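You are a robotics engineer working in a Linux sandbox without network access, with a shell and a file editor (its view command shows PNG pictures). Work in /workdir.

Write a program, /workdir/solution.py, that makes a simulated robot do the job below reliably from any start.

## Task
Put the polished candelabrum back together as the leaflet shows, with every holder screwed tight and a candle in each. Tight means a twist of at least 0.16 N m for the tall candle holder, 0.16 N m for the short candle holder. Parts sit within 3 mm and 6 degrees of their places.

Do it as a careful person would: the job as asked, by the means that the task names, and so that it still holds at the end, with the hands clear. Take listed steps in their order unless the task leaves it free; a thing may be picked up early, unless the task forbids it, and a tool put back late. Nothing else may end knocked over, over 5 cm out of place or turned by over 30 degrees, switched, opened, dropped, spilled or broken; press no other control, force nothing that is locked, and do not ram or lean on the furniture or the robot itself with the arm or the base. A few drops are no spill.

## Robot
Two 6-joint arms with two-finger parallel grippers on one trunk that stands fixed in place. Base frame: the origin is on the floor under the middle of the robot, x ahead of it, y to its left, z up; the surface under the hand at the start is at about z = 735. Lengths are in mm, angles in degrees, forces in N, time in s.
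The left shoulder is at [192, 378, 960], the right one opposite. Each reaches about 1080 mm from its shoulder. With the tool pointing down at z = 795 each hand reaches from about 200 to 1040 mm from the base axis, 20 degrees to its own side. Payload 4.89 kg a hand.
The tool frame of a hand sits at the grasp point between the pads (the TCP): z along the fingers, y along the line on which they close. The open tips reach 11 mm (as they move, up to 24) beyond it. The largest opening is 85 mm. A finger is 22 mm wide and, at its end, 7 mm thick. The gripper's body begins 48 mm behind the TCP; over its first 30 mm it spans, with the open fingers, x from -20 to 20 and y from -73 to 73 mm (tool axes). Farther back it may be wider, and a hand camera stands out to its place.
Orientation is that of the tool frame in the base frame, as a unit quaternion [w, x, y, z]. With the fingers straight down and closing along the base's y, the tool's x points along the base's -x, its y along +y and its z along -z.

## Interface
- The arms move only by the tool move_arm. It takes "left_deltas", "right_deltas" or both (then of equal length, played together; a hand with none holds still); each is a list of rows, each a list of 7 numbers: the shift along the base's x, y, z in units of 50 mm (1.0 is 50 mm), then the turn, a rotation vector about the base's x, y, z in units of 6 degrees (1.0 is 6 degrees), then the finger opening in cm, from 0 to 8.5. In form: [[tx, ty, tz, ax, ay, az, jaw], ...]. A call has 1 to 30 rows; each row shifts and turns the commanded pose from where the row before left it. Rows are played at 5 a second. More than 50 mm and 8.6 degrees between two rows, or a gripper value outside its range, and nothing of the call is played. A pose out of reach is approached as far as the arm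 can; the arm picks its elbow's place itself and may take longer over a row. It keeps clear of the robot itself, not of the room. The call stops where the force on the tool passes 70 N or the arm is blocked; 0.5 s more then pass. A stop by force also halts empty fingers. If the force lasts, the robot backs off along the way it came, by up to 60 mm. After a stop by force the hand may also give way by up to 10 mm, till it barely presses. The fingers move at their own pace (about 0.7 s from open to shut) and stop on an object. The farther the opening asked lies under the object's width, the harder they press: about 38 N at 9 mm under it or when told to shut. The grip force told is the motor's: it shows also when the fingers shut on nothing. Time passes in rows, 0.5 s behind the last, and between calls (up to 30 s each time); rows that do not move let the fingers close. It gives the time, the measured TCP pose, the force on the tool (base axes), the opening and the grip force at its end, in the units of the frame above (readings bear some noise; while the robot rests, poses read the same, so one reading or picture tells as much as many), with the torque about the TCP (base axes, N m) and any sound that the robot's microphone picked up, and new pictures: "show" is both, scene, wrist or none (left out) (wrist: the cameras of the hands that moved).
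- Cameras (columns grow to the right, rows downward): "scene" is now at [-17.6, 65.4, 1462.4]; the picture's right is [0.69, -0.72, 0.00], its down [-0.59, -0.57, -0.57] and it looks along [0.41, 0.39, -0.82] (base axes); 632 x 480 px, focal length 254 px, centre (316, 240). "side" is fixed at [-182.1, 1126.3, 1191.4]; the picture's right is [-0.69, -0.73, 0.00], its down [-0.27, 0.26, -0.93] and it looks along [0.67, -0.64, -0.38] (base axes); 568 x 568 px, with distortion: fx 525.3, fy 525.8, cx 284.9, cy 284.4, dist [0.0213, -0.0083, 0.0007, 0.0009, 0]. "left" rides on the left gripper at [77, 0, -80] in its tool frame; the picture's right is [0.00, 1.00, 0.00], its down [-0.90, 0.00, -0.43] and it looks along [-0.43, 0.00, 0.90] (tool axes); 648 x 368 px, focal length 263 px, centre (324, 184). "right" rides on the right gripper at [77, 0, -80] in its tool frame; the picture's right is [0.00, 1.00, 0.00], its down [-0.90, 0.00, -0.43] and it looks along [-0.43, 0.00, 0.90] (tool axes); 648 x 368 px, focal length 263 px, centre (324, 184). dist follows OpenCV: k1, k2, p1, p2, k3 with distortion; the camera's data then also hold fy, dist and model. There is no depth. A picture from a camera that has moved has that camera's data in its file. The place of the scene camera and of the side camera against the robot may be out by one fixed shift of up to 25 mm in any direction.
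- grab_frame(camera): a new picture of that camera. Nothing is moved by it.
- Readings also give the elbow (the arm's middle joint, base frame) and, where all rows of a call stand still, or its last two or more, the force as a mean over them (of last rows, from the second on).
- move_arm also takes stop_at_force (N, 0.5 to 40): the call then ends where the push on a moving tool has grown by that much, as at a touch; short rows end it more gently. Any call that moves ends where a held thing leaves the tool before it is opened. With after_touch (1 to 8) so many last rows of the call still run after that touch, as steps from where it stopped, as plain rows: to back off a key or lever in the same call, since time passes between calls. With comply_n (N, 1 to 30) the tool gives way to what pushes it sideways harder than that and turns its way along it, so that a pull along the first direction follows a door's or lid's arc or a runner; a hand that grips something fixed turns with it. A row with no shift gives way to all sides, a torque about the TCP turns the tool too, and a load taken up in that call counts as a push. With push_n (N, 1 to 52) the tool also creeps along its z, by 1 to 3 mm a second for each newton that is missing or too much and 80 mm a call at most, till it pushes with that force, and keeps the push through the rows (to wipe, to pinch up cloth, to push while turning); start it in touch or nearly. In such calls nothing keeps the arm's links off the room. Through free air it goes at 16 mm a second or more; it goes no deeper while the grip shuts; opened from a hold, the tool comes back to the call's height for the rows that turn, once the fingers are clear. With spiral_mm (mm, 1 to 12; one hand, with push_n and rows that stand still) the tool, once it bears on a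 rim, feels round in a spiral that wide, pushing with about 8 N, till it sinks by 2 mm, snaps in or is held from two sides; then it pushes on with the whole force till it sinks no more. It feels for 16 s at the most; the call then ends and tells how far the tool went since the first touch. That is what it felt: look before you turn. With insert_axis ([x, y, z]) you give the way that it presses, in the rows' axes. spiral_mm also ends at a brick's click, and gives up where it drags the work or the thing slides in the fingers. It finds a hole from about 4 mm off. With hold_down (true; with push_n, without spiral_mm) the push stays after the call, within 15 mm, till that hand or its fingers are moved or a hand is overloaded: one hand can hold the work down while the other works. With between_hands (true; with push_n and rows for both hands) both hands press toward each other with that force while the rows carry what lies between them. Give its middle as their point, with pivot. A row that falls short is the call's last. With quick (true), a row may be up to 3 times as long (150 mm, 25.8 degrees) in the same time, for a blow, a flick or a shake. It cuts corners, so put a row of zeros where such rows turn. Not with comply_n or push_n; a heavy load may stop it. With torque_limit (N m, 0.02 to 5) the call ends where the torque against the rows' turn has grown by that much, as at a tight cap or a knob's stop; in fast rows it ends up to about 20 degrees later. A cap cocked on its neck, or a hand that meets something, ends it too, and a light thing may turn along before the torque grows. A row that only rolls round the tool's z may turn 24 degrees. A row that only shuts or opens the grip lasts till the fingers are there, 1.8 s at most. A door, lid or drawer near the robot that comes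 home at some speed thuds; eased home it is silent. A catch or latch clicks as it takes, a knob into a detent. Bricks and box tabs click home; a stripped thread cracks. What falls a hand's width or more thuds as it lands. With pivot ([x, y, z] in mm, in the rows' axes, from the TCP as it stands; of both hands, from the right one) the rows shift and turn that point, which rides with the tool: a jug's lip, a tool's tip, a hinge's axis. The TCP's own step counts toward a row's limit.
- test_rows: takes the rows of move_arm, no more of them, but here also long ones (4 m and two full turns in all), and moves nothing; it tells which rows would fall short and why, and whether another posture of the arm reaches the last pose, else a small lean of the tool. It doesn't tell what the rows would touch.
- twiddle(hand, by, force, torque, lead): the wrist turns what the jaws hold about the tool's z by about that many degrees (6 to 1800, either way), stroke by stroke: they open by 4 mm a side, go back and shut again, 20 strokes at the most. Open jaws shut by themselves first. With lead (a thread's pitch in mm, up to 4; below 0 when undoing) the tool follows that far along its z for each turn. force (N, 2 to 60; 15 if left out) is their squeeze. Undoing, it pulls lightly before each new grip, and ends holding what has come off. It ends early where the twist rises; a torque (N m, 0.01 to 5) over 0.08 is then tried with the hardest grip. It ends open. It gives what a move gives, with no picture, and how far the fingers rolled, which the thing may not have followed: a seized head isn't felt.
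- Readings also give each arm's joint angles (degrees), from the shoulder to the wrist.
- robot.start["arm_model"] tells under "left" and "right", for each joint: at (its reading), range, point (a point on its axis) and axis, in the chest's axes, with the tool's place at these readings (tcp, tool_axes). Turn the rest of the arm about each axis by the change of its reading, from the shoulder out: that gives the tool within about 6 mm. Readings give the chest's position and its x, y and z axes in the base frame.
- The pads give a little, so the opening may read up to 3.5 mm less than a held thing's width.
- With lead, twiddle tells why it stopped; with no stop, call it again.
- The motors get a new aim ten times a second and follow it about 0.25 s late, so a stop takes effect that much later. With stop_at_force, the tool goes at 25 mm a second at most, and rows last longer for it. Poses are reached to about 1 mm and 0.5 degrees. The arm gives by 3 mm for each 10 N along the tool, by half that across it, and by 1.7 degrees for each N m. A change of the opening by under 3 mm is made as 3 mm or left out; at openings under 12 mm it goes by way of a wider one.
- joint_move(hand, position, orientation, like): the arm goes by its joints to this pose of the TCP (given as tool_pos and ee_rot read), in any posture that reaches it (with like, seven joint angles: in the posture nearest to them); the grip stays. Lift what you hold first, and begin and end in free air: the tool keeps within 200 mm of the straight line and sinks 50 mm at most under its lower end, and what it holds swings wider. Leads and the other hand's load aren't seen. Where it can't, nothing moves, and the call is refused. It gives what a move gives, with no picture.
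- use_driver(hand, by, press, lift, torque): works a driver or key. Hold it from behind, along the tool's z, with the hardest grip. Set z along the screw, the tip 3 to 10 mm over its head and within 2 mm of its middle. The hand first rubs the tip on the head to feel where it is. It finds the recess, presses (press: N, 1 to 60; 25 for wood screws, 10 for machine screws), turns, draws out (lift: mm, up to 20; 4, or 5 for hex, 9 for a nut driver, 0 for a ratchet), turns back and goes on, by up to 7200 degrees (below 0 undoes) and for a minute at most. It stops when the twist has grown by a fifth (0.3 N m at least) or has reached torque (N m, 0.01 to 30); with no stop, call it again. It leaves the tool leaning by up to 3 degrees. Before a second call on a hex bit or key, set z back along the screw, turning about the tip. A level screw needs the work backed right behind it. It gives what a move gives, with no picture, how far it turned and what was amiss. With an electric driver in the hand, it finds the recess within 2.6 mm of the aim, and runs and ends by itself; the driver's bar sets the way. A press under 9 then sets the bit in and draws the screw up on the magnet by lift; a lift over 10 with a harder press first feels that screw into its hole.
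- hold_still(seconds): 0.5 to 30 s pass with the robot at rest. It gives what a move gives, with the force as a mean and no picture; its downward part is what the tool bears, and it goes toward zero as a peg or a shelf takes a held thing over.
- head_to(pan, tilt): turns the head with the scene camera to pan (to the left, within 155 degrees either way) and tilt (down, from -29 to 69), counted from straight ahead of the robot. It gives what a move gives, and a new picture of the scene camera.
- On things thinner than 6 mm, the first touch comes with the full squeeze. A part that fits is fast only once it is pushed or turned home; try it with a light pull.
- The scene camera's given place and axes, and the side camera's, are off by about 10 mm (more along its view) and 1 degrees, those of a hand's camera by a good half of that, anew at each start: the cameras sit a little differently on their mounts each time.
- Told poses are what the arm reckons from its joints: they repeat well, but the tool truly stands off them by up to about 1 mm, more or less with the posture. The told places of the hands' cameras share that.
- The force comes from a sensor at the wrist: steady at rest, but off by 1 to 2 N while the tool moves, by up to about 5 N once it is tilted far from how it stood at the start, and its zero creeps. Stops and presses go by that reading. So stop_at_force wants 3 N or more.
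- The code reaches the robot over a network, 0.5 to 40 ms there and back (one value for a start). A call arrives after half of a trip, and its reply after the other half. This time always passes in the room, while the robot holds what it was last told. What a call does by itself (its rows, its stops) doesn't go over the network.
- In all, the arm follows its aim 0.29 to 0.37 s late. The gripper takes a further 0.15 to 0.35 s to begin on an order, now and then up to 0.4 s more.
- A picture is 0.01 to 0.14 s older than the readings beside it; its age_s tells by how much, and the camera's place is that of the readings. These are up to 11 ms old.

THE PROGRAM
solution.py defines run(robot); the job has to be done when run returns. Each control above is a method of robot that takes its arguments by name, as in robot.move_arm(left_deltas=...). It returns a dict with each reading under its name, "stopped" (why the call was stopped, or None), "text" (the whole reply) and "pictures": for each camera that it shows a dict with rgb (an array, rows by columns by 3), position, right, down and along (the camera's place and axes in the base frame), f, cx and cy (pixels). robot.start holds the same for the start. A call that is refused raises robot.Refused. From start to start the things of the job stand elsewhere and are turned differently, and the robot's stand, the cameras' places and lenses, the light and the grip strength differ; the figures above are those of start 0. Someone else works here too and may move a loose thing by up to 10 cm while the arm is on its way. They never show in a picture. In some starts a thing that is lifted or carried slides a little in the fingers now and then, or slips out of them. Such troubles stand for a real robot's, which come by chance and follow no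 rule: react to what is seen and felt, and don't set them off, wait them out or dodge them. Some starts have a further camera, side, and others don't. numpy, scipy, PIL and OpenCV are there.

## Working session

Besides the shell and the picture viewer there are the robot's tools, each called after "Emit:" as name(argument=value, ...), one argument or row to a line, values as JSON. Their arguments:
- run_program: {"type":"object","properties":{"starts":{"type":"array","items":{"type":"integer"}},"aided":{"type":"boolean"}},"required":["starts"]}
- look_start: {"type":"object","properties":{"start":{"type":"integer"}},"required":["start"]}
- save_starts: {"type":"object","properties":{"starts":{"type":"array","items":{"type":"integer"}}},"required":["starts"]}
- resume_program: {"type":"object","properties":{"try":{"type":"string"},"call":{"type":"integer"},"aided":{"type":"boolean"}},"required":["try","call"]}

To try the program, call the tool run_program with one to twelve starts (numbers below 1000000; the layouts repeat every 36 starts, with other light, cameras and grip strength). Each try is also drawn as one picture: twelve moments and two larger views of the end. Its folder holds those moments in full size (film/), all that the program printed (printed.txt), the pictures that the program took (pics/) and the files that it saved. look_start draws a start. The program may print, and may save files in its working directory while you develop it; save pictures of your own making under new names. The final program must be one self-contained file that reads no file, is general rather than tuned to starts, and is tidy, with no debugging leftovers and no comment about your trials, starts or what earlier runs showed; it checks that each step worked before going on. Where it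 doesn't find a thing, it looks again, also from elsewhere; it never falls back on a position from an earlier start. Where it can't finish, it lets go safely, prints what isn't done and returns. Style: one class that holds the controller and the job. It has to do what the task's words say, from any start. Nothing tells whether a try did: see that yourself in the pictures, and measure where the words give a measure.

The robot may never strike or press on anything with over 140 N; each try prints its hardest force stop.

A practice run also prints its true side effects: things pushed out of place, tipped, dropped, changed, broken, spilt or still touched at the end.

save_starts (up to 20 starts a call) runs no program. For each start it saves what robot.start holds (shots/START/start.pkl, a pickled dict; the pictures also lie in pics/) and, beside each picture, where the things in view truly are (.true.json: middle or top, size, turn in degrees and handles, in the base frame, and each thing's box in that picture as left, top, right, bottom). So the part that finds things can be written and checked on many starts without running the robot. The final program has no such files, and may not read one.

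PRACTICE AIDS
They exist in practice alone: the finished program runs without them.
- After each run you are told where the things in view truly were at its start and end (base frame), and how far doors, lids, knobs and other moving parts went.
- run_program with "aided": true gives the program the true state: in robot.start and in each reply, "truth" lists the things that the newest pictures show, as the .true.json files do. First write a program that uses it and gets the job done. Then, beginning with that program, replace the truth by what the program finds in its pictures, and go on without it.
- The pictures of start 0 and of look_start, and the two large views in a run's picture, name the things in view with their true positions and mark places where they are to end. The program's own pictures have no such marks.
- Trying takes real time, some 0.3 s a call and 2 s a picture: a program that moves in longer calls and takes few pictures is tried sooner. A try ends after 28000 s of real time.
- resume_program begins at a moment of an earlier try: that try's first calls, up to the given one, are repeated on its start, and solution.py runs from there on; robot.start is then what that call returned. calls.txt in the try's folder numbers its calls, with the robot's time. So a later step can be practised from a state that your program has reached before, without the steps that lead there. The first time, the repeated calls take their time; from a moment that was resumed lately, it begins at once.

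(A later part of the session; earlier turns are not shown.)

```bash
cd /workdir; cat src/30_parts.py
```

```text
    # ------------------------------------------------------------------ the parts' shapes

    @staticmethod
    def lathe(outline):
        """Points about 1 mm apart on a turned surface, each with its outward normal."""
        rings = []
        for (r0, z0), (r1, z1) in zip(outline, outline[1:]):
            length = np.hypot(r1 - r0, z1 - z0)
            for share in (np.arange(np.ceil(length)) + 0.5) / np.ceil(length):
                r, z = r0 + share * (r1 - r0), z0 + share * (z1 - z0)
                angles = np.linspace(0, 2 * np.pi, int(2 * np.pi * r) + 3, endpoint=False)
                c, s, out, up = np.cos(angles), np.sin(angles), (z1 - z0) / length, (r0 - r1) / length
                rings.append(np.stack([r * c, r * s, z + 0 * c, out * c, out * s, up + 0 * c], 1))
        return np.vstack(rings)

    def shape(self, kind):
        """The surface of a kind of part, with the origin under its middle."""
        pieces = [self.lathe(KINDS[kind].outline)]
        if kind == "base":
            plate = self.grid(6.0 * UP, 0.0, (BASE_HALF - 0.5,) * 2, 1.0).reshape(-1, 3)
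            plate = plate[np.hypot(plate[:, 0], plate[:, 1]) > 53.0]
            pieces.append(np.hstack([plate, np.tile(UP, (len(plate), 1))]))
        if kind == "branch":
            arm = [self.lathe(ARM_END) + [ARM_REACH, 0, 0, 0, 0, 0]]
            curve = np.array([(r, 0.0, z) for r, z in ARM_CURVE])
            for start, end in zip(curve, curve[1:]):
                length = np.linalg.norm(end - start)
                tube = self.lathe([(4.5, 0), (4.5, length)]).reshape(-1, 2, 3) @ self.axes_along((end - start) / length).T
                arm.append((tube + [start, 0 * start]).reshape(-1, 6))
            arm = np.vstack(arm).reshape(-1, 2, 3)
            pieces += [(arm @ self.spin(yaw).T).reshape(-1, 6) for yaw in (0, 90, 180, 270)]
        points, normals = np.hsplit(np.vstack(pieces).astype(np.float32), 2)
        hollow = "holder" in kind and ((points * normals)[:, :2].sum(1) < -1.0) | (
            (np.hypot(points[:, 0], points[:, 1]) < 11.5) & (points[:, 2] > points[:, 2].max() - 19))
        height = points[:, 2].max()
        outer = points[np.argsort(-np.linalg.norm(points - height / 2 * UP, axis=1))]
        hull = outer[np.unique(np.floor(outer / 12.0), axis=0, return_index=True)[1]]
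        return SimpleNamespace(points=points, normals=normals, plain=hollow | np.full(len(points), kind == "candle"),
                               hull=hull, height=height, radius=np.hypot(points[:, 0], points[:, 1]).max())

    def part_axes(self, yaw, tilt):
        """The axes of a part whose top leans by tilt toward the heading yaw."""
        return self.spin(yaw) @ Rotation.from_euler("y", tilt, degrees=True).as_matrix()

    def ground(self, points):
        return np.where((np.abs(self.in_mat_axes(points)[..., :2]) < MAT_HALF).all(-1), MAT_Z, TABLE_Z)

    def put(self, kind, middle, yaw=0.0, tilt=0.0, z=None):
        """A part with its middle over the given place: resting on the table, or with its foot at z."""
        shape, axes = self.shapes[kind], self.part_axes(yaw, tilt)
        foot = np.array([middle[0], middle[1], 0.0]) - axes[:, 2] * shape.height / 2 * [1, 1, 0]
        if z is None:
            points = foot + shape.points[::3] @ axes.T
            foot[2] = MAT_Z if kind in ("base", "branch") else (self.ground(points) - points[:, 2]).max()
        else:
            foot[2] = z
        return SimpleNamespace(kind=kind, foot=foot, middle=foot + axes[:, 2] * shape.height / 2, axes=axes,
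                               yaw=yaw, tilt=tilt, z=z, gain=0.0, match=0.0, merit=0.0, sure=False, place=None)

    # ------------------------------------------------------------------ finding parts

    def evidence(self, view, kind):
        """Per pixel, from -1 to 1: how much it looks like that kind of part; 0 where it is hidden."""
        key = "ivory" if kind == "candle" else "silver"
        if key not in view.maps:
            red, blue, green = self.colours(view, 0.7)
            if key == "silver":
                warmth = (np.exp(red) - np.minimum(1.0, np.exp(blue))) * green / (green + 54.0)
                likeness = np.clip((0.05 - warmth) / 0.03, -1.0, np.clip(green / 70.0, 0.5, 1.0))
                mirrored_wood = self.shows(view, self.mat_solid()) & (red + 3.0 * blue < 0.05) & (blue < -0.03)
                likeness[mirrored_wood] = np.maximum(likeness[mirrored_wood], -0.05)
            else:
                likeness = np.clip(np.min([(-0.118 - blue) / 0.015, (blue + 0.23) / 0.04, (0.13 - red) / 0.03], 0), -1.0, 1.0)
            if self.leaflet and key == "silver":
                likeness[self.shows(view, self.leaflet)] = 0.0
            view.maps[key] = (likeness * self.unhidden(view)).astype(np.float32)
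        return view.maps[key]

    def shows(self, view, box):
        """True on the pixels whose rays meet the box."""
        rows, columns = view.rgb.shape[:2]
        rays = self.rays(view, np.dstack(np.meshgrid(np.arange(0.5, columns, 2), np.arange(0.5, rows, 2)))) @ box.axes
        eye = (view.at - box.centre) @ box.axes
        first, second = ((side * box.half - eye) / (rays + 1e-9) for side in (-1, 1))
        met = np.maximum(np.minimum(first, second).max(2), 0.0) < np.maximum(first, second).min(2)
        return cv2.resize(met.astype(np.uint8), (columns, rows), interpolation=cv2.INTER_NEAREST) > 0

    def sprite(self, part, view, cell=1.5):
        """Evenly spread points of the part that the camera sees, and how silvery each should look.

        Polished metal looks silvery only where it mirrors the room; elsewhere it mirrors the table.
        """
        shape = self.shapes[part.kind]
        eye = ((view.at - part.foot) @ part.axes).astype(np.float32)
        toward = eye - shape.points
        facing = (toward * shape.normals).sum(1)
        front = np.flatnonzero(facing > 0)
        across = self.axes_along(eye / np.linalg.norm(eye)).astype(np.float32)
        local = toward[front] @ across
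        scale = np.linalg.norm(eye) / cell / np.maximum(local[:, 2:], 1.0)
        cells = np.round(local[:, :2] * scale)
        order = np.argsort(local[:, 2])
        nearest = order[np.unique((cells[:, 0] * 4096 + cells[:, 1])[order], return_index=True)[1]]
        seen = front[nearest]
        points = eye - np.column_stack([cells[nearest] / scale[nearest], local[nearest, 2]]) @ across.T
        mirrored = (2 * facing[seen, None] * shape.normals[seen] - toward[seen]) @ part.axes[2]
        silvery = np.clip(0.6 + 2.5 * mirrored / np.linalg.norm(toward[seen], axis=1), 0.0, 1.0)
        area = (cell * (view.at[2] - MAT_Z) / max(view.at[2] - part.foot[2], 50.0)) ** 2
        return points, np.where(shape.plain[seen], 1.0 if part.kind == "candle" else 0.7, silvery) * area

    def cover(self, part, view, grow=0):
        """1 on the pixels that the part covers."""
        mask = np.zeros(view.rgb.shape[:2], np.uint8)
        points = part.foot + self.shapes[part.kind].points @ part.axes.T
        pixels = np.round(self.project(view, points[(points - view.at) @ view.axes[:, 2] > 30.0])).astype(int)
        pixels = pixels[(pixels >= 0).all(1) & (pixels < mask.shape[::-1]).all(1)]
        mask[pixels[:, 1], pixels[:, 0]] = 1
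        mask = cv2.morphologyEx(mask, cv2.MORPH_CLOSE, np.ones((5, 5), np.uint8))
        return cv2.dilate(mask, np.ones((2 * grow + 1,) * 2, np.uint8))

    def scenes(self, views, kind, others):
        """The views, each with its evidence for a kind of part, less what other parts account for."""
        scenes = []
        for view in views:
            evidence = self.evidence(view, kind).copy()
            if self.rack:
                evidence[self.shows(view, self.rack) & (evidence < -0.1)] = -0.1
            for other in others:
                self.account_for(other, view, evidence)
            scenes.append((view, evidence))
        return scenes

    def account_for(self, part, view, evidence):
        evidence[self.cover(part, view, 1) > 0] = -0.15

    def nearest_scenes(self, scenes, place, count):
        """The few scenes that show the surroundings of a place best."""
        around = self.grid(place, 0.0, (20.0, 20.0), 10.0)
        worth = [(self.sample(view, evidence, around) != 0).mean() ** 2 * (view.at - place)[2]
                 / np.linalg.norm(view.at - place) ** 2 for view, evidence in scenes]
        return [scenes[index] for index in np.argsort(worth)[::-1][:count] if worth[index] > 0.3 * max(worth)]

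    def try_moves(self, part, scenes, sprites, shifts, turns=(0.0,)):
        """The silver that the part explains (mm² a view) when shifted and turned in each given way."""
        gains = np.zeros((len(turns), len(shifts)))
        for (view, evidence), (points, weights) in zip(scenes, sprites):
            lit = weights > 0
            offsets = part.foot - part.middle + points[lit] @ part.axes.T
            for row, turn in enumerate(turns):
                places = part.middle + offsets @ self.spin(turn).T + shifts[:, None]
                gains[row] += self.sample(view, evidence, places) @ weights[lit]
        return gains / max(len(scenes), 1)

    def best_move(self, part, scenes, reach, count, turn=0.0, cell=1.5):
        """The part at the best of a grid of nearby places and headings."""
        sprites = [self.sprite(part, view, cell) for view, _ in scenes]
        shifts = self.grid(np.zeros(3), 0.0, (reach, reach), 2 * reach / (count - 1)).reshape(-1, 3)
        turns = np.linspace(-turn, turn, 5) if turn else (0.0,)
        gains = self.try_moves(part, scenes, sprites, shifts, turns)
        row, column = np.unravel_index(gains.argmax(), gains.shape)
        moved = self.put(part.kind, part.middle + shifts[column], part.yaw + turns[row], part.tilt, part.z)
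        moved.gain = gains[row, column]
        shown = [(self.sample(view, evidence, (moved.foot + points @ moved.axes.T)[None]) != 0) @ weights
                 for (view, evidence), (points, weights) in zip(scenes, sprites)]
        moved.match = moved.gain / max(np.mean(shown) if shown else 0.0, 100.0)
        return moved

    def edges(self, view):
        """Per pixel, the strength and doubled direction of any edge, as a vector no longer than 1."""
        if "edges" not in view.maps:
            rgb = cv2.GaussianBlur(view.rgb.astype(np.float32), (0, 0), 0.8)
            du, dv = (cv2.Sobel(rgb, -1, *order, scale=1 / 8) for order in ((1, 0), (0, 1)))
            size = np.sqrt((du * du + dv * dv).sum(2))
            scale = self.unhidden(view, 0) / ((size + 0.1) * (size + 14.0))
            view.maps["edges"] = np.dstack([(du * du - dv * dv).sum(2) * scale, 2 * (du * dv).sum(2) * scale])
        return view.maps["edges"]

    def ring(self, centre, radius, axes=np.eye(3)):
        """Points along a circle, each with the circle's direction there."""
        angles = np.linspace(0, 2 * np.pi, int(3 * radius) + 16, endpoint=False)
        out = np.outer(np.cos(angles), axes[:, 0]) + np.outer(np.sin(angles), axes[:, 1])
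        return np.stack([centre + radius * out, np.cross(axes[:, 2], out)], 1)

    def edge_support(self, views, lines, shifts):
        """For each shift of the lines, how well edges in the pictures run along them, up to about 0.7."""
        support = np.zeros(len(shifts))
        for view in views:
            run = self.project(view, lines.sum(1)) - self.project(view, lines[:, 0])
            angles = 2 * np.arctan2(run[:, 1], run[:, 0])
            seen = self.sample(view, self.edges(view), lines[:, 0] + shifts[:, None], cv2.INTER_CUBIC)
            support -= (seen[..., 0] @ np.cos(angles) + seen[..., 1] @ np.sin(angles)) / len(lines)
        return support / len(views)

    def snap(self, views, lines, reach, axes=np.eye(3)):
        """The shift, along the first two axes, that lays the lines on edges, and their support there."""
        shift = np.zeros(3)
        for span, pitch in ((reach, 0.5), (0.5, 0.1)):
            shifts = shift + self.grid(np.zeros(3), 0.0, (span, span), pitch).reshape(-1, 3) @ axes.T
            support = self.edge_support(views, lines, shifts)
            shift = shifts[support.argmax()]
        return shift, support.max()

    def on_edge(self, part, margin=0.0):
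        """Whether the part lies across the mat's edge, where it may lean any way."""
        points = part.foot + self.shapes[part.kind].points[::9] @ part.axes.T
        inside = (MAT_HALF - np.abs(self.in_mat_axes(points)[:, :2])).min(1)
        return part.z is None and part.kind not in ("base", "branch") and inside.min() < margin and inside.max() > -margin

    def refine(self, part, scenes, reach=6.0):
        big = self.shapes[part.kind].radius > 40.0
        while reach > 0.4:
            turn = reach * (0.8 if big else 3.0) if big or part.tilt % 180 else 0.0
            part = self.best_move(part, scenes, reach, 5, turn, 2.5 if big else 1.5)
            if self.on_edge(part) and part.tilt % 180:
                part = max((self.best_move(self.put(part.kind, part.middle, part.yaw, part.tilt + lean * reach),
                                           scenes, reach / 2, 3) for lean in (0.0, -2.0, 2.0)),
                           key=lambda fit: fit.gain - SETTLING * fit.middle[2])
            reach *= 0.55
        return part

    def guesses(self, kind, place):
        """The ways in which a part of this kind may rest at a place."""
        if kind in ("base", "branch"):
            return [self.put(kind, place, yaw) for yaw in np.arange(0.0, 90.0, 7.5)]
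        guesses = [self.put(kind, place, yaw, tilt) for tilt in KINDS[kind].tilts
                   for yaw in (np.arange(0.0, 360.0, 22.5) if tilt % 180 else (0.0,))]
        if kind == "pan":
            guesses.append(self.put(kind, place, z=MAT_Z + PEG_HEIGHT))
        if kind not in ("pan", "candle") and self.on_edge(guesses[0], 15.0):
            guesses += [self.put(kind, place, self.mat.yaw + yaw, tilt)
                        for yaw in range(0, 360, 45) for tilt in ((25.0,) if kind == "collar" else (50.0,))]
        return guesses

    def rims(self, part):
        """The part's sharp edges, as points with their directions."""
        lines = [self.ring(z * UP, radius) for radius, z in KINDS[part.kind].rims]
        for out in map(self.heading, (0, 90, 180, 270)):
            along = np.cross(UP, out)
            if part.kind == "branch":
                lines.append(self.ring(ARM_REACH * out + DISC[1] * UP, DISC[0]))
            if part.kind == "base":
                lines.append([(BASE_HALF * out + step * along + 6.0 * UP, along) for step in np.arange(-55.0, 56.0, 2.0)])
        return np.vstack(lines) @ part.axes.T + [part.foot, np.zeros(3)]

    def align(self, part, views, reach=3.0):
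        """The standing part laid on its edges in the pictures, and how well they support it."""
        fits = []
        for span, count in ((3.0, 7), (0.5, 5)) if part.kind in ("base", "branch") else ((0.0, 1),):
            for turn in np.linspace(-span, span, count):
                turned = self.put(part.kind, part.middle, part.yaw + turn, part.tilt, part.z)
                shift, support = self.snap(views, self.rims(turned), reach)
                fits.append((self.put(part.kind, part.middle + shift, turned.yaw, part.tilt, part.z), support))
            part, reach = max(fits, key=lambda fit: fit[1])[0], 1.0
        return max(fits, key=lambda fit: fit[1])

    def judge(self, part, scenes):
        """Gives a fit its merit: usual poses count more, and so do rims that show as clear edges."""
        part.merit = part.gain * (0.7 if part.tilt == 180 or (part.kind == "collar" and part.tilt > 60) else 1.0)
        if part.kind == "candle" and part.tilt:
            hull = part.foot + self.shapes["candle"].hull @ part.axes.T
            in_rack = self.rack and self.distance([self.rack], np.column_stack([hull, np.zeros(len(hull))])).min() < -6.0
            part.merit *= 0.0 if in_rack else 0.5
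        if part.tilt % 180:
            settled = min(self.put(part.kind, part.middle, part.yaw, tilt).middle[2]
                          for tilt in part.tilt + np.arange(-24.0, 25.0, 4.0))
            part.merit -= SETTLING * (part.middle[2] - settled)
            if part.tilt not in KINDS[part.kind].tilts and not self.on_edge(part):
                part.merit *= 0.5
        if KINDS[part.kind].rims and part.tilt < 60 and part.kind != "branch":
            support = self.snap([view for view, _ in scenes], self.rims(part), 3.0)[1]
            part.merit += 700.0 * max(support - 0.3, 0.0)
        return part

    def identify(self, kinds, place, scenes, reach=12.0):
        """The best fit of a part of one of these kinds within reach of a place."""
        fits = []
        for kind in kinds:
            cell = 4.0 if self.shapes[kind].radius > 40.0 else 2.5
            rough = [self.best_move(guess, scenes[:3], reach, int(reach / 2) + 1, cell=cell)
                     for guess in self.guesses(kind, place)]
            rough.sort(key=lambda fit: -fit.gain)
            best_of_pose = {(fit.tilt, fit.z): fit for fit in rough[::-1]}.values()
            fits += [self.judge(self.refine(fit, scenes), scenes) for rank, fit in enumerate(rough)
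                     if (rank < 2 or any(fit is best for best in best_of_pose)) and fit.gain > max(0.5 * rough[0].gain, 0.0)]
        return max(fits, key=lambda fit: fit.merit, default=None)

    def plausible(self, fit):
        return fit is not None and fit.match > 0.15 and fit.merit > min(5.0 * self.shapes[fit.kind].radius ** 1.3, 800.0)

    def spots(self, scenes, size, heights):
        """Places on the table where the views agree on a patch of about this size, the plainest first."""
        agreed = []
        for z in heights:
            points = self.grid(self.on_mat(60.0, 0.0, z), self.mat.yaw, (264.0, 480.0), 3.0)
            mean, weight = self.mosaic(scenes, points)
            agreed.append(cv2.GaussianBlur(mean, (0, 0), size / 12.0))
        agreed = np.max(agreed, 0)
        points[..., 2] = MAT_Z + 12.0
        agreed[(self.in_mat_axes(points)[..., 0] < TABLE_FRONT) | (weight < 0.3) | self.behind_leaflet(points)] = -1.0
        peaks = (agreed == cv2.dilate(agreed, np.ones((9, 9), np.uint8))) & (agreed > -0.08)
        return points[peaks][np.argsort(-agreed[peaks])]

    def behind_leaflet(self, points):
        if not self.leaflet:
            return False
        local = (points - self.leaflet.centre) @ self.leaflet.axes
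        return (local[..., 0] > -self.leaflet.half[0] - 15.0) & (np.abs(local[..., 1]) < self.leaflet.half[1])

    def of_kind(self, kind):
        return [part for part in self.parts if part.kind == kind]

    def base(self):
        return self.of_kind("base")[0]

    def from_base(self, part):
        return np.linalg.norm((part.middle - self.base().foot)[:2])

    def missing(self, kinds=KINDS):
        return [kind for kind in kinds if len(self.of_kind(kind)) < KINDS[kind].count]

    def take_stock(self, views):
        """Searches the pictures for the parts whose places aren't known, the biggest kinds first."""
        for kinds, size, heights in ((["base"], 100, [752]), (["candle"], 18, [750, 790, 815]), (["pan"], 44, [748, 758]),
                                     (["branch"], 20, [784]), (SMALL_KINDS, 14, [750, 762, 774, 786, 798])):
            if not self.missing(kinds):
                continue
            scenes = self.scenes(views, kinds[0], self.parts)
            places = self.spots(scenes, size, heights)[:3 if size > 50 else 16]
            fits = {}
            while self.missing(kinds):
                for index, place in enumerate(places):
                    if index not in fits:
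                        fits[index] = self.identify(self.missing(kinds), place, self.nearest_scenes(scenes, place, 5))
                best = max(filter(self.plausible, fits.values()), key=lambda fit: fit.merit, default=None)
                if best is None:
                    break
                self.parts.append(best)
                for view, evidence in scenes:
                    self.account_for(best, view, evidence)
                fits = {index: fit for index, fit in fits.items() if fit is None or (
                    fit.kind in self.missing(kinds) and np.linalg.norm(fit.middle - best.middle) > 70.0)}
            self.note_fixtures()

    def note_fixtures(self):
        """Learns from the candles and pans where their rack and their pegs stand."""
        standing = [self.in_mat_axes(part.foot) for part in self.of_kind("candle") if part.tilt == 0]
        if len(standing) > 2 and not self.rack:
            low, high = np.min(standing, 0), np.max(standing, 0)
            self.rack = self.box(self.on_mat(*(low + high)[:2] / 2), self.mat.yaw, (high - low) * [0.5, 0.5, 0] + RACK_MARGIN)
        if not self.pegs:
            self.pegs = [self.rod(part.foot - PEG_HEIGHT * UP, part.foot + 8.0 * UP, 11.0)
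                         for part in self.of_kind("pan") if part.z == MAT_Z + PEG_HEIGHT]
```

```bash
cd /workdir; cat src/40_handle.py
```

```text
    # ------------------------------------------------------------------ looking before handling

    def close_views(self, target, distance, hands=None):
        """Two pictures of a place from close by, from different sides."""
        hands = hands or self.hands_for(target)
        ahead = self.bearing(target - self.arms[hands[0]].root)
        views = [self.look(hands, target, distance, ahead + turn, pitch) for turn, pitch in ((45, 66), (-35, 84))]
        if not any(views):
            raise RuntimeError("no camera gets near enough to look")
        return list(filter(None, views))

    def others(self, part):
        return [other for other in self.parts if other is not part]

    def loose(self, kind):
        return [part for part in self.of_kind(kind) if part.place is None]

    def inspect(self, part):
        """Looks closely at a loose part. What is there takes its place in the list; None if nothing is."""
        views = self.close_views(part.middle, 150.0 + 0.7 * self.shapes[part.kind].radius + 0.4 * self.shapes[part.kind].height)
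        scenes = self.scenes(views, part.kind, self.others(part))
        fit = self.identify(SMALL_KINDS if part.kind in SMALL_KINDS else [part.kind], part.middle, scenes, 16.0)
        self.parts = self.others(part)
        self.dev_part('inspect', fit, part)  #DEV
        if not self.plausible(fit):
            self.lost = True
            return None
        fit.sure, fit.views = True, views
        self.parts.append(fit)
        return fit

    def search(self, turn):
        """Looks over the whole table again, forgets the loose parts that have gone and finds the missing ones."""
        self.note('search', turn, self.missing())  #DEV
        views = self.overview(turn)
        self.parts = [part for part in self.parts
                      if part.place or part.kind == "base" or self.match_near(part, views, 9.0) > -0.1]
        self.take_stock(views)
        self.lost = False
        self.dev_stock()  #DEV

    def look_for(self, kind):
        """Searches, from ever other sides, till nothing is lost and a loose part of this kind is known."""
        for turn in (35.0, -35.0, 90.0, -90.0):
            if self.lost or not self.loose(kind):
                self.search(turn)
            for part in [part for some in SMALL_KINDS for part in self.loose(some) if not part.sure]:
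                if kind in SMALL_KINDS and not self.loose(kind):
                    self.inspect(part)
            if self.loose(kind):
                return
        raise RuntimeError(f"no {kind} is to be found")

    def match_near(self, part, views, reach):
        """How well the part matches the pictures at the best place within reach, from -1 to 1."""
        scenes = self.nearest_scenes(self.scenes(views, part.kind, self.others(part)), part.middle, 3)
        match = self.best_move(part, scenes, reach, 2 * int(np.ceil(reach / 3.0)) + 1, cell=2.0).match
        if reach == 9.0 and match < 0.3: self.note('  near', part.kind, self.in_mat_axes(part.middle).round(), round(match, 2))  #DEV
        return match

    def still_there(self, part, views):
        self.note('  still', part.kind, round(self.match_near(part, views, 2.0), 2), round(self.match_near(part, views, 15.0), 2))  #DEV
        return self.match_near(part, views, 2.0) > max(self.match_near(part, views, 15.0) - 0.3, -0.25)

    # ------------------------------------------------------------------ grips

    def margins(self, hand, poses, width, opening, rise, without=None):
        """The room that the hand has at each pose, coming along its fingers or going up; -99 if it has none."""
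        back = np.zeros_like(poses)
        back[:, :3] = -self.tool_axes(poses)[:, :, 2]
        gaps = np.where(self.clearance(hand, poses, width, self.table_top()) > 1.2, 60.0, -99.0)
        things = self.things(without) + self.arm_solids(self.other(hand), self.rest_pose(self.other(hand)))
        for station, jaws in ((poses, opening), (poses, width), (poses + BACK_OFF / 2 * back, opening),
                              (poses + BACK_OFF * back, opening), (self.raised(poses, rise / 2), width),
                              (self.raised(poses, rise), width)):
            fit = gaps > 1.5
            gaps[fit] = np.minimum(gaps[fit], self.clearance(hand, station[fit], jaws, things))
        return np.where(gaps > 1.5, gaps, -99.0)

    def strain(self, hand, poses, gaps):
        """How awkward each pose is: tight, tilted, near the end of a joint or far from the present heading."""
        slack = self.posture_at(hand, poses).slack
        return (5.0 * np.maximum(10.0 - gaps, 0.0) + 0.8 * np.abs(poses[:, 4]) + 0.05 * np.maximum(120.0 - slack[:, 5], 0.0)
                + 0.8 * np.maximum(30.0 - slack.min(1), 0.0) + 0.03 * np.abs(self.wrap(poses[:, 3] - self.pose(hand)[3])))

    def grip_poses(self, part, width, yaws, tilts, bite):
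        """Poses in which the finger tips reach by bite beyond the part's gripping place."""
        poses = np.array([[0.0, 0.0, 0.0, yaw, tilt] for yaw in yaws for tilt in tilts])
        poses[:, :3] = (part.foot + KINDS[part.kind].grip[1] * part.axes[:, 2]
                        - (self.tip_reach(width) - bite) * self.tool_axes(poses)[:, :, 2])
        return poses

    def grips(self, part, askew=0.0):
        """The workable ways to take a part, the easiest first. Jaws set askew turn a lying part as they close."""
        width = KINDS[part.kind].grip[0]
        if part.kind == "branch":
            yaws = part.yaw + np.array([45.0, 135.0, 225.0, 315.0])
        elif part.tilt % 180:
            yaws = part.yaw + np.unique([-askew, askew, 180.0 - askew, 180.0 + askew])
        else:
            yaws = np.arange(0.0, 360.0, 15.0)
        span = (width + 22.0 * np.sin(np.radians(askew))) / np.cos(np.radians(askew))
        grips = []
        for hand, (spare, wide_cost), bite in itertools.product(self.calibrated, ((18.0, 0.0), (9.0, 25.0)), BITES):
            poses, opening = self.grip_poses(part, width, yaws, LYING_TILTS if part.tilt else TILTS, bite), min(span + spare, 85.0)
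            gaps = self.margins(hand, poses, width, opening, LIFT, part)
            costs = self.strain(hand, poses, gaps) + wide_cost + BITES[bite]
            grips += [SimpleNamespace(hand=hand, pose=pose, bite=bite, width=width, opening=opening, cost=cost)
                      for pose, cost in zip(poses[gaps > 0], costs[gaps > 0])]
        return sorted(grips, key=lambda grip: grip.cost)

    def hold(self, part, pose):
        """How a part sits in a hand that closes on it at this pose, and the hand's tilt that stands it up."""
        (width, height), axes = KINDS[part.kind].grip, self.tool_axes(pose)
        lean = part.tilt if abs(self.wrap(part.yaw - pose[3])) < 90.0 else -part.tilt
        own_axes = axes.T @ (self.part_axes(pose[3], lean) if part.tilt else part.axes)
        foot = (part.foot + height * part.axes[:, 2] - pose[:3]) @ axes * [1, 0, 1] - height * own_axes[:, 2]
        return SimpleNamespace(kind=part.kind, foot=foot, axes=own_axes, tilt=part.tilt, upright=self.wrap(pose[4] + lean),
                               hull=foot + self.shapes[part.kind].hull @ own_axes.T, width=width)

    def backed(self, pose, by):
        return np.array([*(pose[:3] - by * self.tool_axes(pose)[:, 2]), *pose[3:]])

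    def holding(self, hand):
        return bool(self.held[hand]) and self.reading[f"{hand}_grip_width"] > self.held[hand].width - 4.0

    def pick(self, part, grip):
        """Takes the part and lifts it. False if it isn't where it was seen or isn't caught well."""
        hand = grip.hand
        self.rest(self.other(hand))
        self.set_jaw(hand, grip.opening)
        if not self.travel(hand, self.backed(grip.pose, BACK_OFF)):
            raise RuntimeError(f"there is no way to the {part.kind}")
        view = self.picture(hand)
        if not self.still_there(part, [view]):
            self.note('not there any more')  #DEV
            part.sure = False
            return False
        exact = self.align(part, part.views + [view])[0] if part.tilt == 0 and KINDS[part.kind].rims else part
        self.dev_part('exact', exact, part)  #DEV
        pose = self.grip_poses(exact, grip.width, [grip.pose[3] + exact.yaw - part.yaw], [grip.pose[4]], grip.bite)[0]
        self.slide(hand, self.backed(pose, 45.0))
        self.slide(hand, pose, stop_at_force=5.0)
        arrived = np.linalg.norm(self.pose(hand)[:3] - pose[:3]) < 3.0
        width = self.set_jaw(hand, grip.width - SQUEEZE) if arrived else 0.0
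        self.note('pick', part.kind, hand, pose[3:].round(), 'bite', grip.bite, 'open', grip.opening, 'cost', round(grip.cost), 'w', width, self.reading[f'{hand}_grasp_force'], (self.pose(hand) - pose)[:3].round(1))  #DEV
        if abs(width - grip.width) > 4.5:
            self.set_jaw(hand, grip.opening)
            self.slide(hand, self.backed(pose, BACK_OFF))
            part.sure = False
            return False
        self.held[hand] = self.hold(exact, np.array([*self.pose(hand)[:3], *pose[3:]]))
        self.held[hand].width = width
        self.parts = self.others(part)
        self.slide(hand, self.raised(pose, 25.0), 10.0)
        self.slide(hand, self.raised(pose, LIFT))
        if not self.holding(hand):
            raise RuntimeError(f"the {part.kind} slipped out")
        return True

    def release(self, hand):
        """Opens the hand and draws it back along its fingers."""
        self.set_jaw(hand, self.held[hand].width + RELEASE)
        self.held[hand] = None
        self.slide(hand, self.backed(self.pose(hand), BACK_OFF))

    # ------------------------------------------------------------------ setting parts down

    def free_spots(self, hand, kind, without):
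        """Places on the felt with room for a part, the roomiest and handiest first."""
        radius = self.shapes[kind].radius
        spots = self.grid(self.on_mat(0.0, 0.0), self.mat.yaw, MAT_HALF - radius - 25.0, 15.0).reshape(-1, 3)
        spots = spots[np.linalg.norm(spots - self.base().foot, axis=1) > SPREAD + 15.0]
        balls = np.stack([np.column_stack([spots + z * UP, np.full(len(spots), 40.0 + radius)]) for z in (20.0, 110.0)])
        room = self.distance(self.things(without), balls).min(0) + 40.0
        unhandy = sum(np.maximum(np.abs(np.linalg.norm((spots - self.arms[user].root)[:, :2], axis=1) - 580.0), 120.0)
                      for user in (hand, self.hands_for(self.base().foot)[0]))
        chosen = []
        for index in np.argsort(0.12 * unhandy - np.minimum(room, 80.0)):
            if room[index] > 12.0 and all(np.linalg.norm(spots[index] - spot) > 50.0 for spot in chosen):
                chosen.append(spots[index])
        return chosen[:25]

    def landings(self, hand, held, tilt, without=None):
        """Poses that set a held part down on the felt with the hand at this tilt, each with the part as left."""
        shape = self.shapes[held.kind]
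        for spot in self.free_spots(hand, held.kind, without):
            poses = np.array([[0.0, 0.0, 0.0, yaw, tilt] for yaw in np.arange(0.0, 360.0, 30.0)])
            axes = self.tool_axes(poses)
            poses[:, :3] = spot - axes @ (held.foot + shape.height / 2 * held.axes[:, 2])
            poses[:, 2] = MAT_Z - (held.hull @ axes[0, 2]).min()
            gaps = self.margins(hand, poses, held.width, held.width + RELEASE, LIFT, without)
            lean = self.wrap(held.upright - tilt)
            rest = min(KINDS[held.kind].tilts, key=lambda rest: abs(abs(lean) - rest))
            for index in np.argsort(self.strain(hand, poses, gaps))[:4 if rest else 1]:
                if gaps[index] > 6.0:
                    own_x = self.bearing(axes[index] @ held.axes[:, 0])
                    yield poses[index], self.put(held.kind, spot, poses[index, 3] + 180.0 * (lean < 0) if rest else own_x, rest)

    def set_down(self, hand, pose, part):
        """Leaves the held part on the felt. False, with nothing moved, if there is no way to the pose."""
        if not self.travel(hand, self.raised(pose, LIFT)):
            return False
        self.slide(hand, self.raised(pose, 35.0))
        self.slide(hand, self.raised(pose, -10.0), stop_at_force=3.0)
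        self.note('set down', part.kind, part.tilt, self.in_mat_axes(part.middle).round(), pose[3:].round(), 'dz', (self.pose(hand) - pose)[2].round(1))  #DEV
        self.parts.append(part)
        self.release(hand)
        return True

    def standing_tilt(self, held):
        """The hand's tilt at which a held part can be left standing, or None."""
        tilt = float(np.clip(held.upright, min(LYING_TILTS), max(LYING_TILTS)))
        return tilt if abs(held.upright - tilt) < (4.0 if held.tilt < 150.0 else 78.0) else None

    def shifts(self, part, grips):
        """Ways to move a part to free felt, as grip, landing and the part as left; those that stand it up first."""
        options = {}
        for grip in grips:
            held = self.hold(part, grip.pose)
            tilt = self.standing_tilt(held)
            cost, tilt = (grip.cost + 200.0, grip.pose[4]) if tilt is None else (grip.cost + 0.8 * abs(tilt), tilt)
            options.setdefault((grip.hand, grip.pose[4], tilt), (cost, grip, held, tilt))
        for _, grip, held, tilt in sorted(options.values(), key=lambda option: option[0]):
            for pose, left in itertools.islice(self.landings(grip.hand, held, tilt, part), 8):
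                yield grip, pose, left

    def shift(self, part, seating_cost):
        """Moves a part to where a next grip can stand it up or seat it. False if there is no way to."""
        def promising(left):
            self.parts = self.others(part) + [left]
            onward = self.grips(left)
            self.parts = self.others(left) + [part]
            return any(self.standing_tilt(self.hold(left, grip.pose)) is not None if left.tilt else seating_cost(grip) < np.inf
                       for grip in onward)

        for askew in (0.0, 20.0, 40.0) if part.tilt % 180 else (0.0,):
            for grip, pose, left in itertools.islice(self.shifts(part, self.grips(part, askew)), 30):
                if promising(left):
                    if self.pick(part, grip) and not self.set_down(grip.hand, pose, left):
                        self.recover()
                    return True
        return False

    def easiest(self, kind):
        """The loose part of a kind that is simplest to take; of equals, the one nearest to the base."""
        def effort(part):
            grips = self.grips(part) if part.tilt else None
            return 0.0 if grips is None else 100.0 + grips[0].cost if grips else 1000.0

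        return min(self.loose(kind), key=lambda part: (effort(part), not part.sure, self.from_base(part)))

    def choose(self, place):
        """A loose part for a place, stood up if it lay, and a grip with which it can be seated there."""
        seating_cost = self.seating_cost(place)
        for _ in range(8):
            self.look_for(place.kind)
            part = self.inspect(self.easiest(place.kind))
            if part is None or part.kind != place.kind:
                continue
            best = None if part.tilt else min(self.grips(part), key=lambda grip: grip.cost + seating_cost(grip), default=None)
            if best and seating_cost(best) < np.inf:
                return part, best
            if not self.shift(part, seating_cost):
                raise RuntimeError(f"there is no way to take the {place.kind}")
        raise RuntimeError(f"no {place.kind} could be found and stood up")

    def make_room(self):
        """Moves parts from under the branch's spread while they can still be reached."""
        for _ in range(6):
            near = [part for kind in ("tall holder", "short holder") for part in self.loose(kind) if self.from_base(part) < SPREAD]
            if self.lost:
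                self.search(35.0)
            elif near:
                part = self.inspect(near[0])
                if part and self.from_base(part) < SPREAD:
                    place = next(place for place in PLACES if place.kind == part.kind)
                    self.shift(part, self.seating_cost(place))
```

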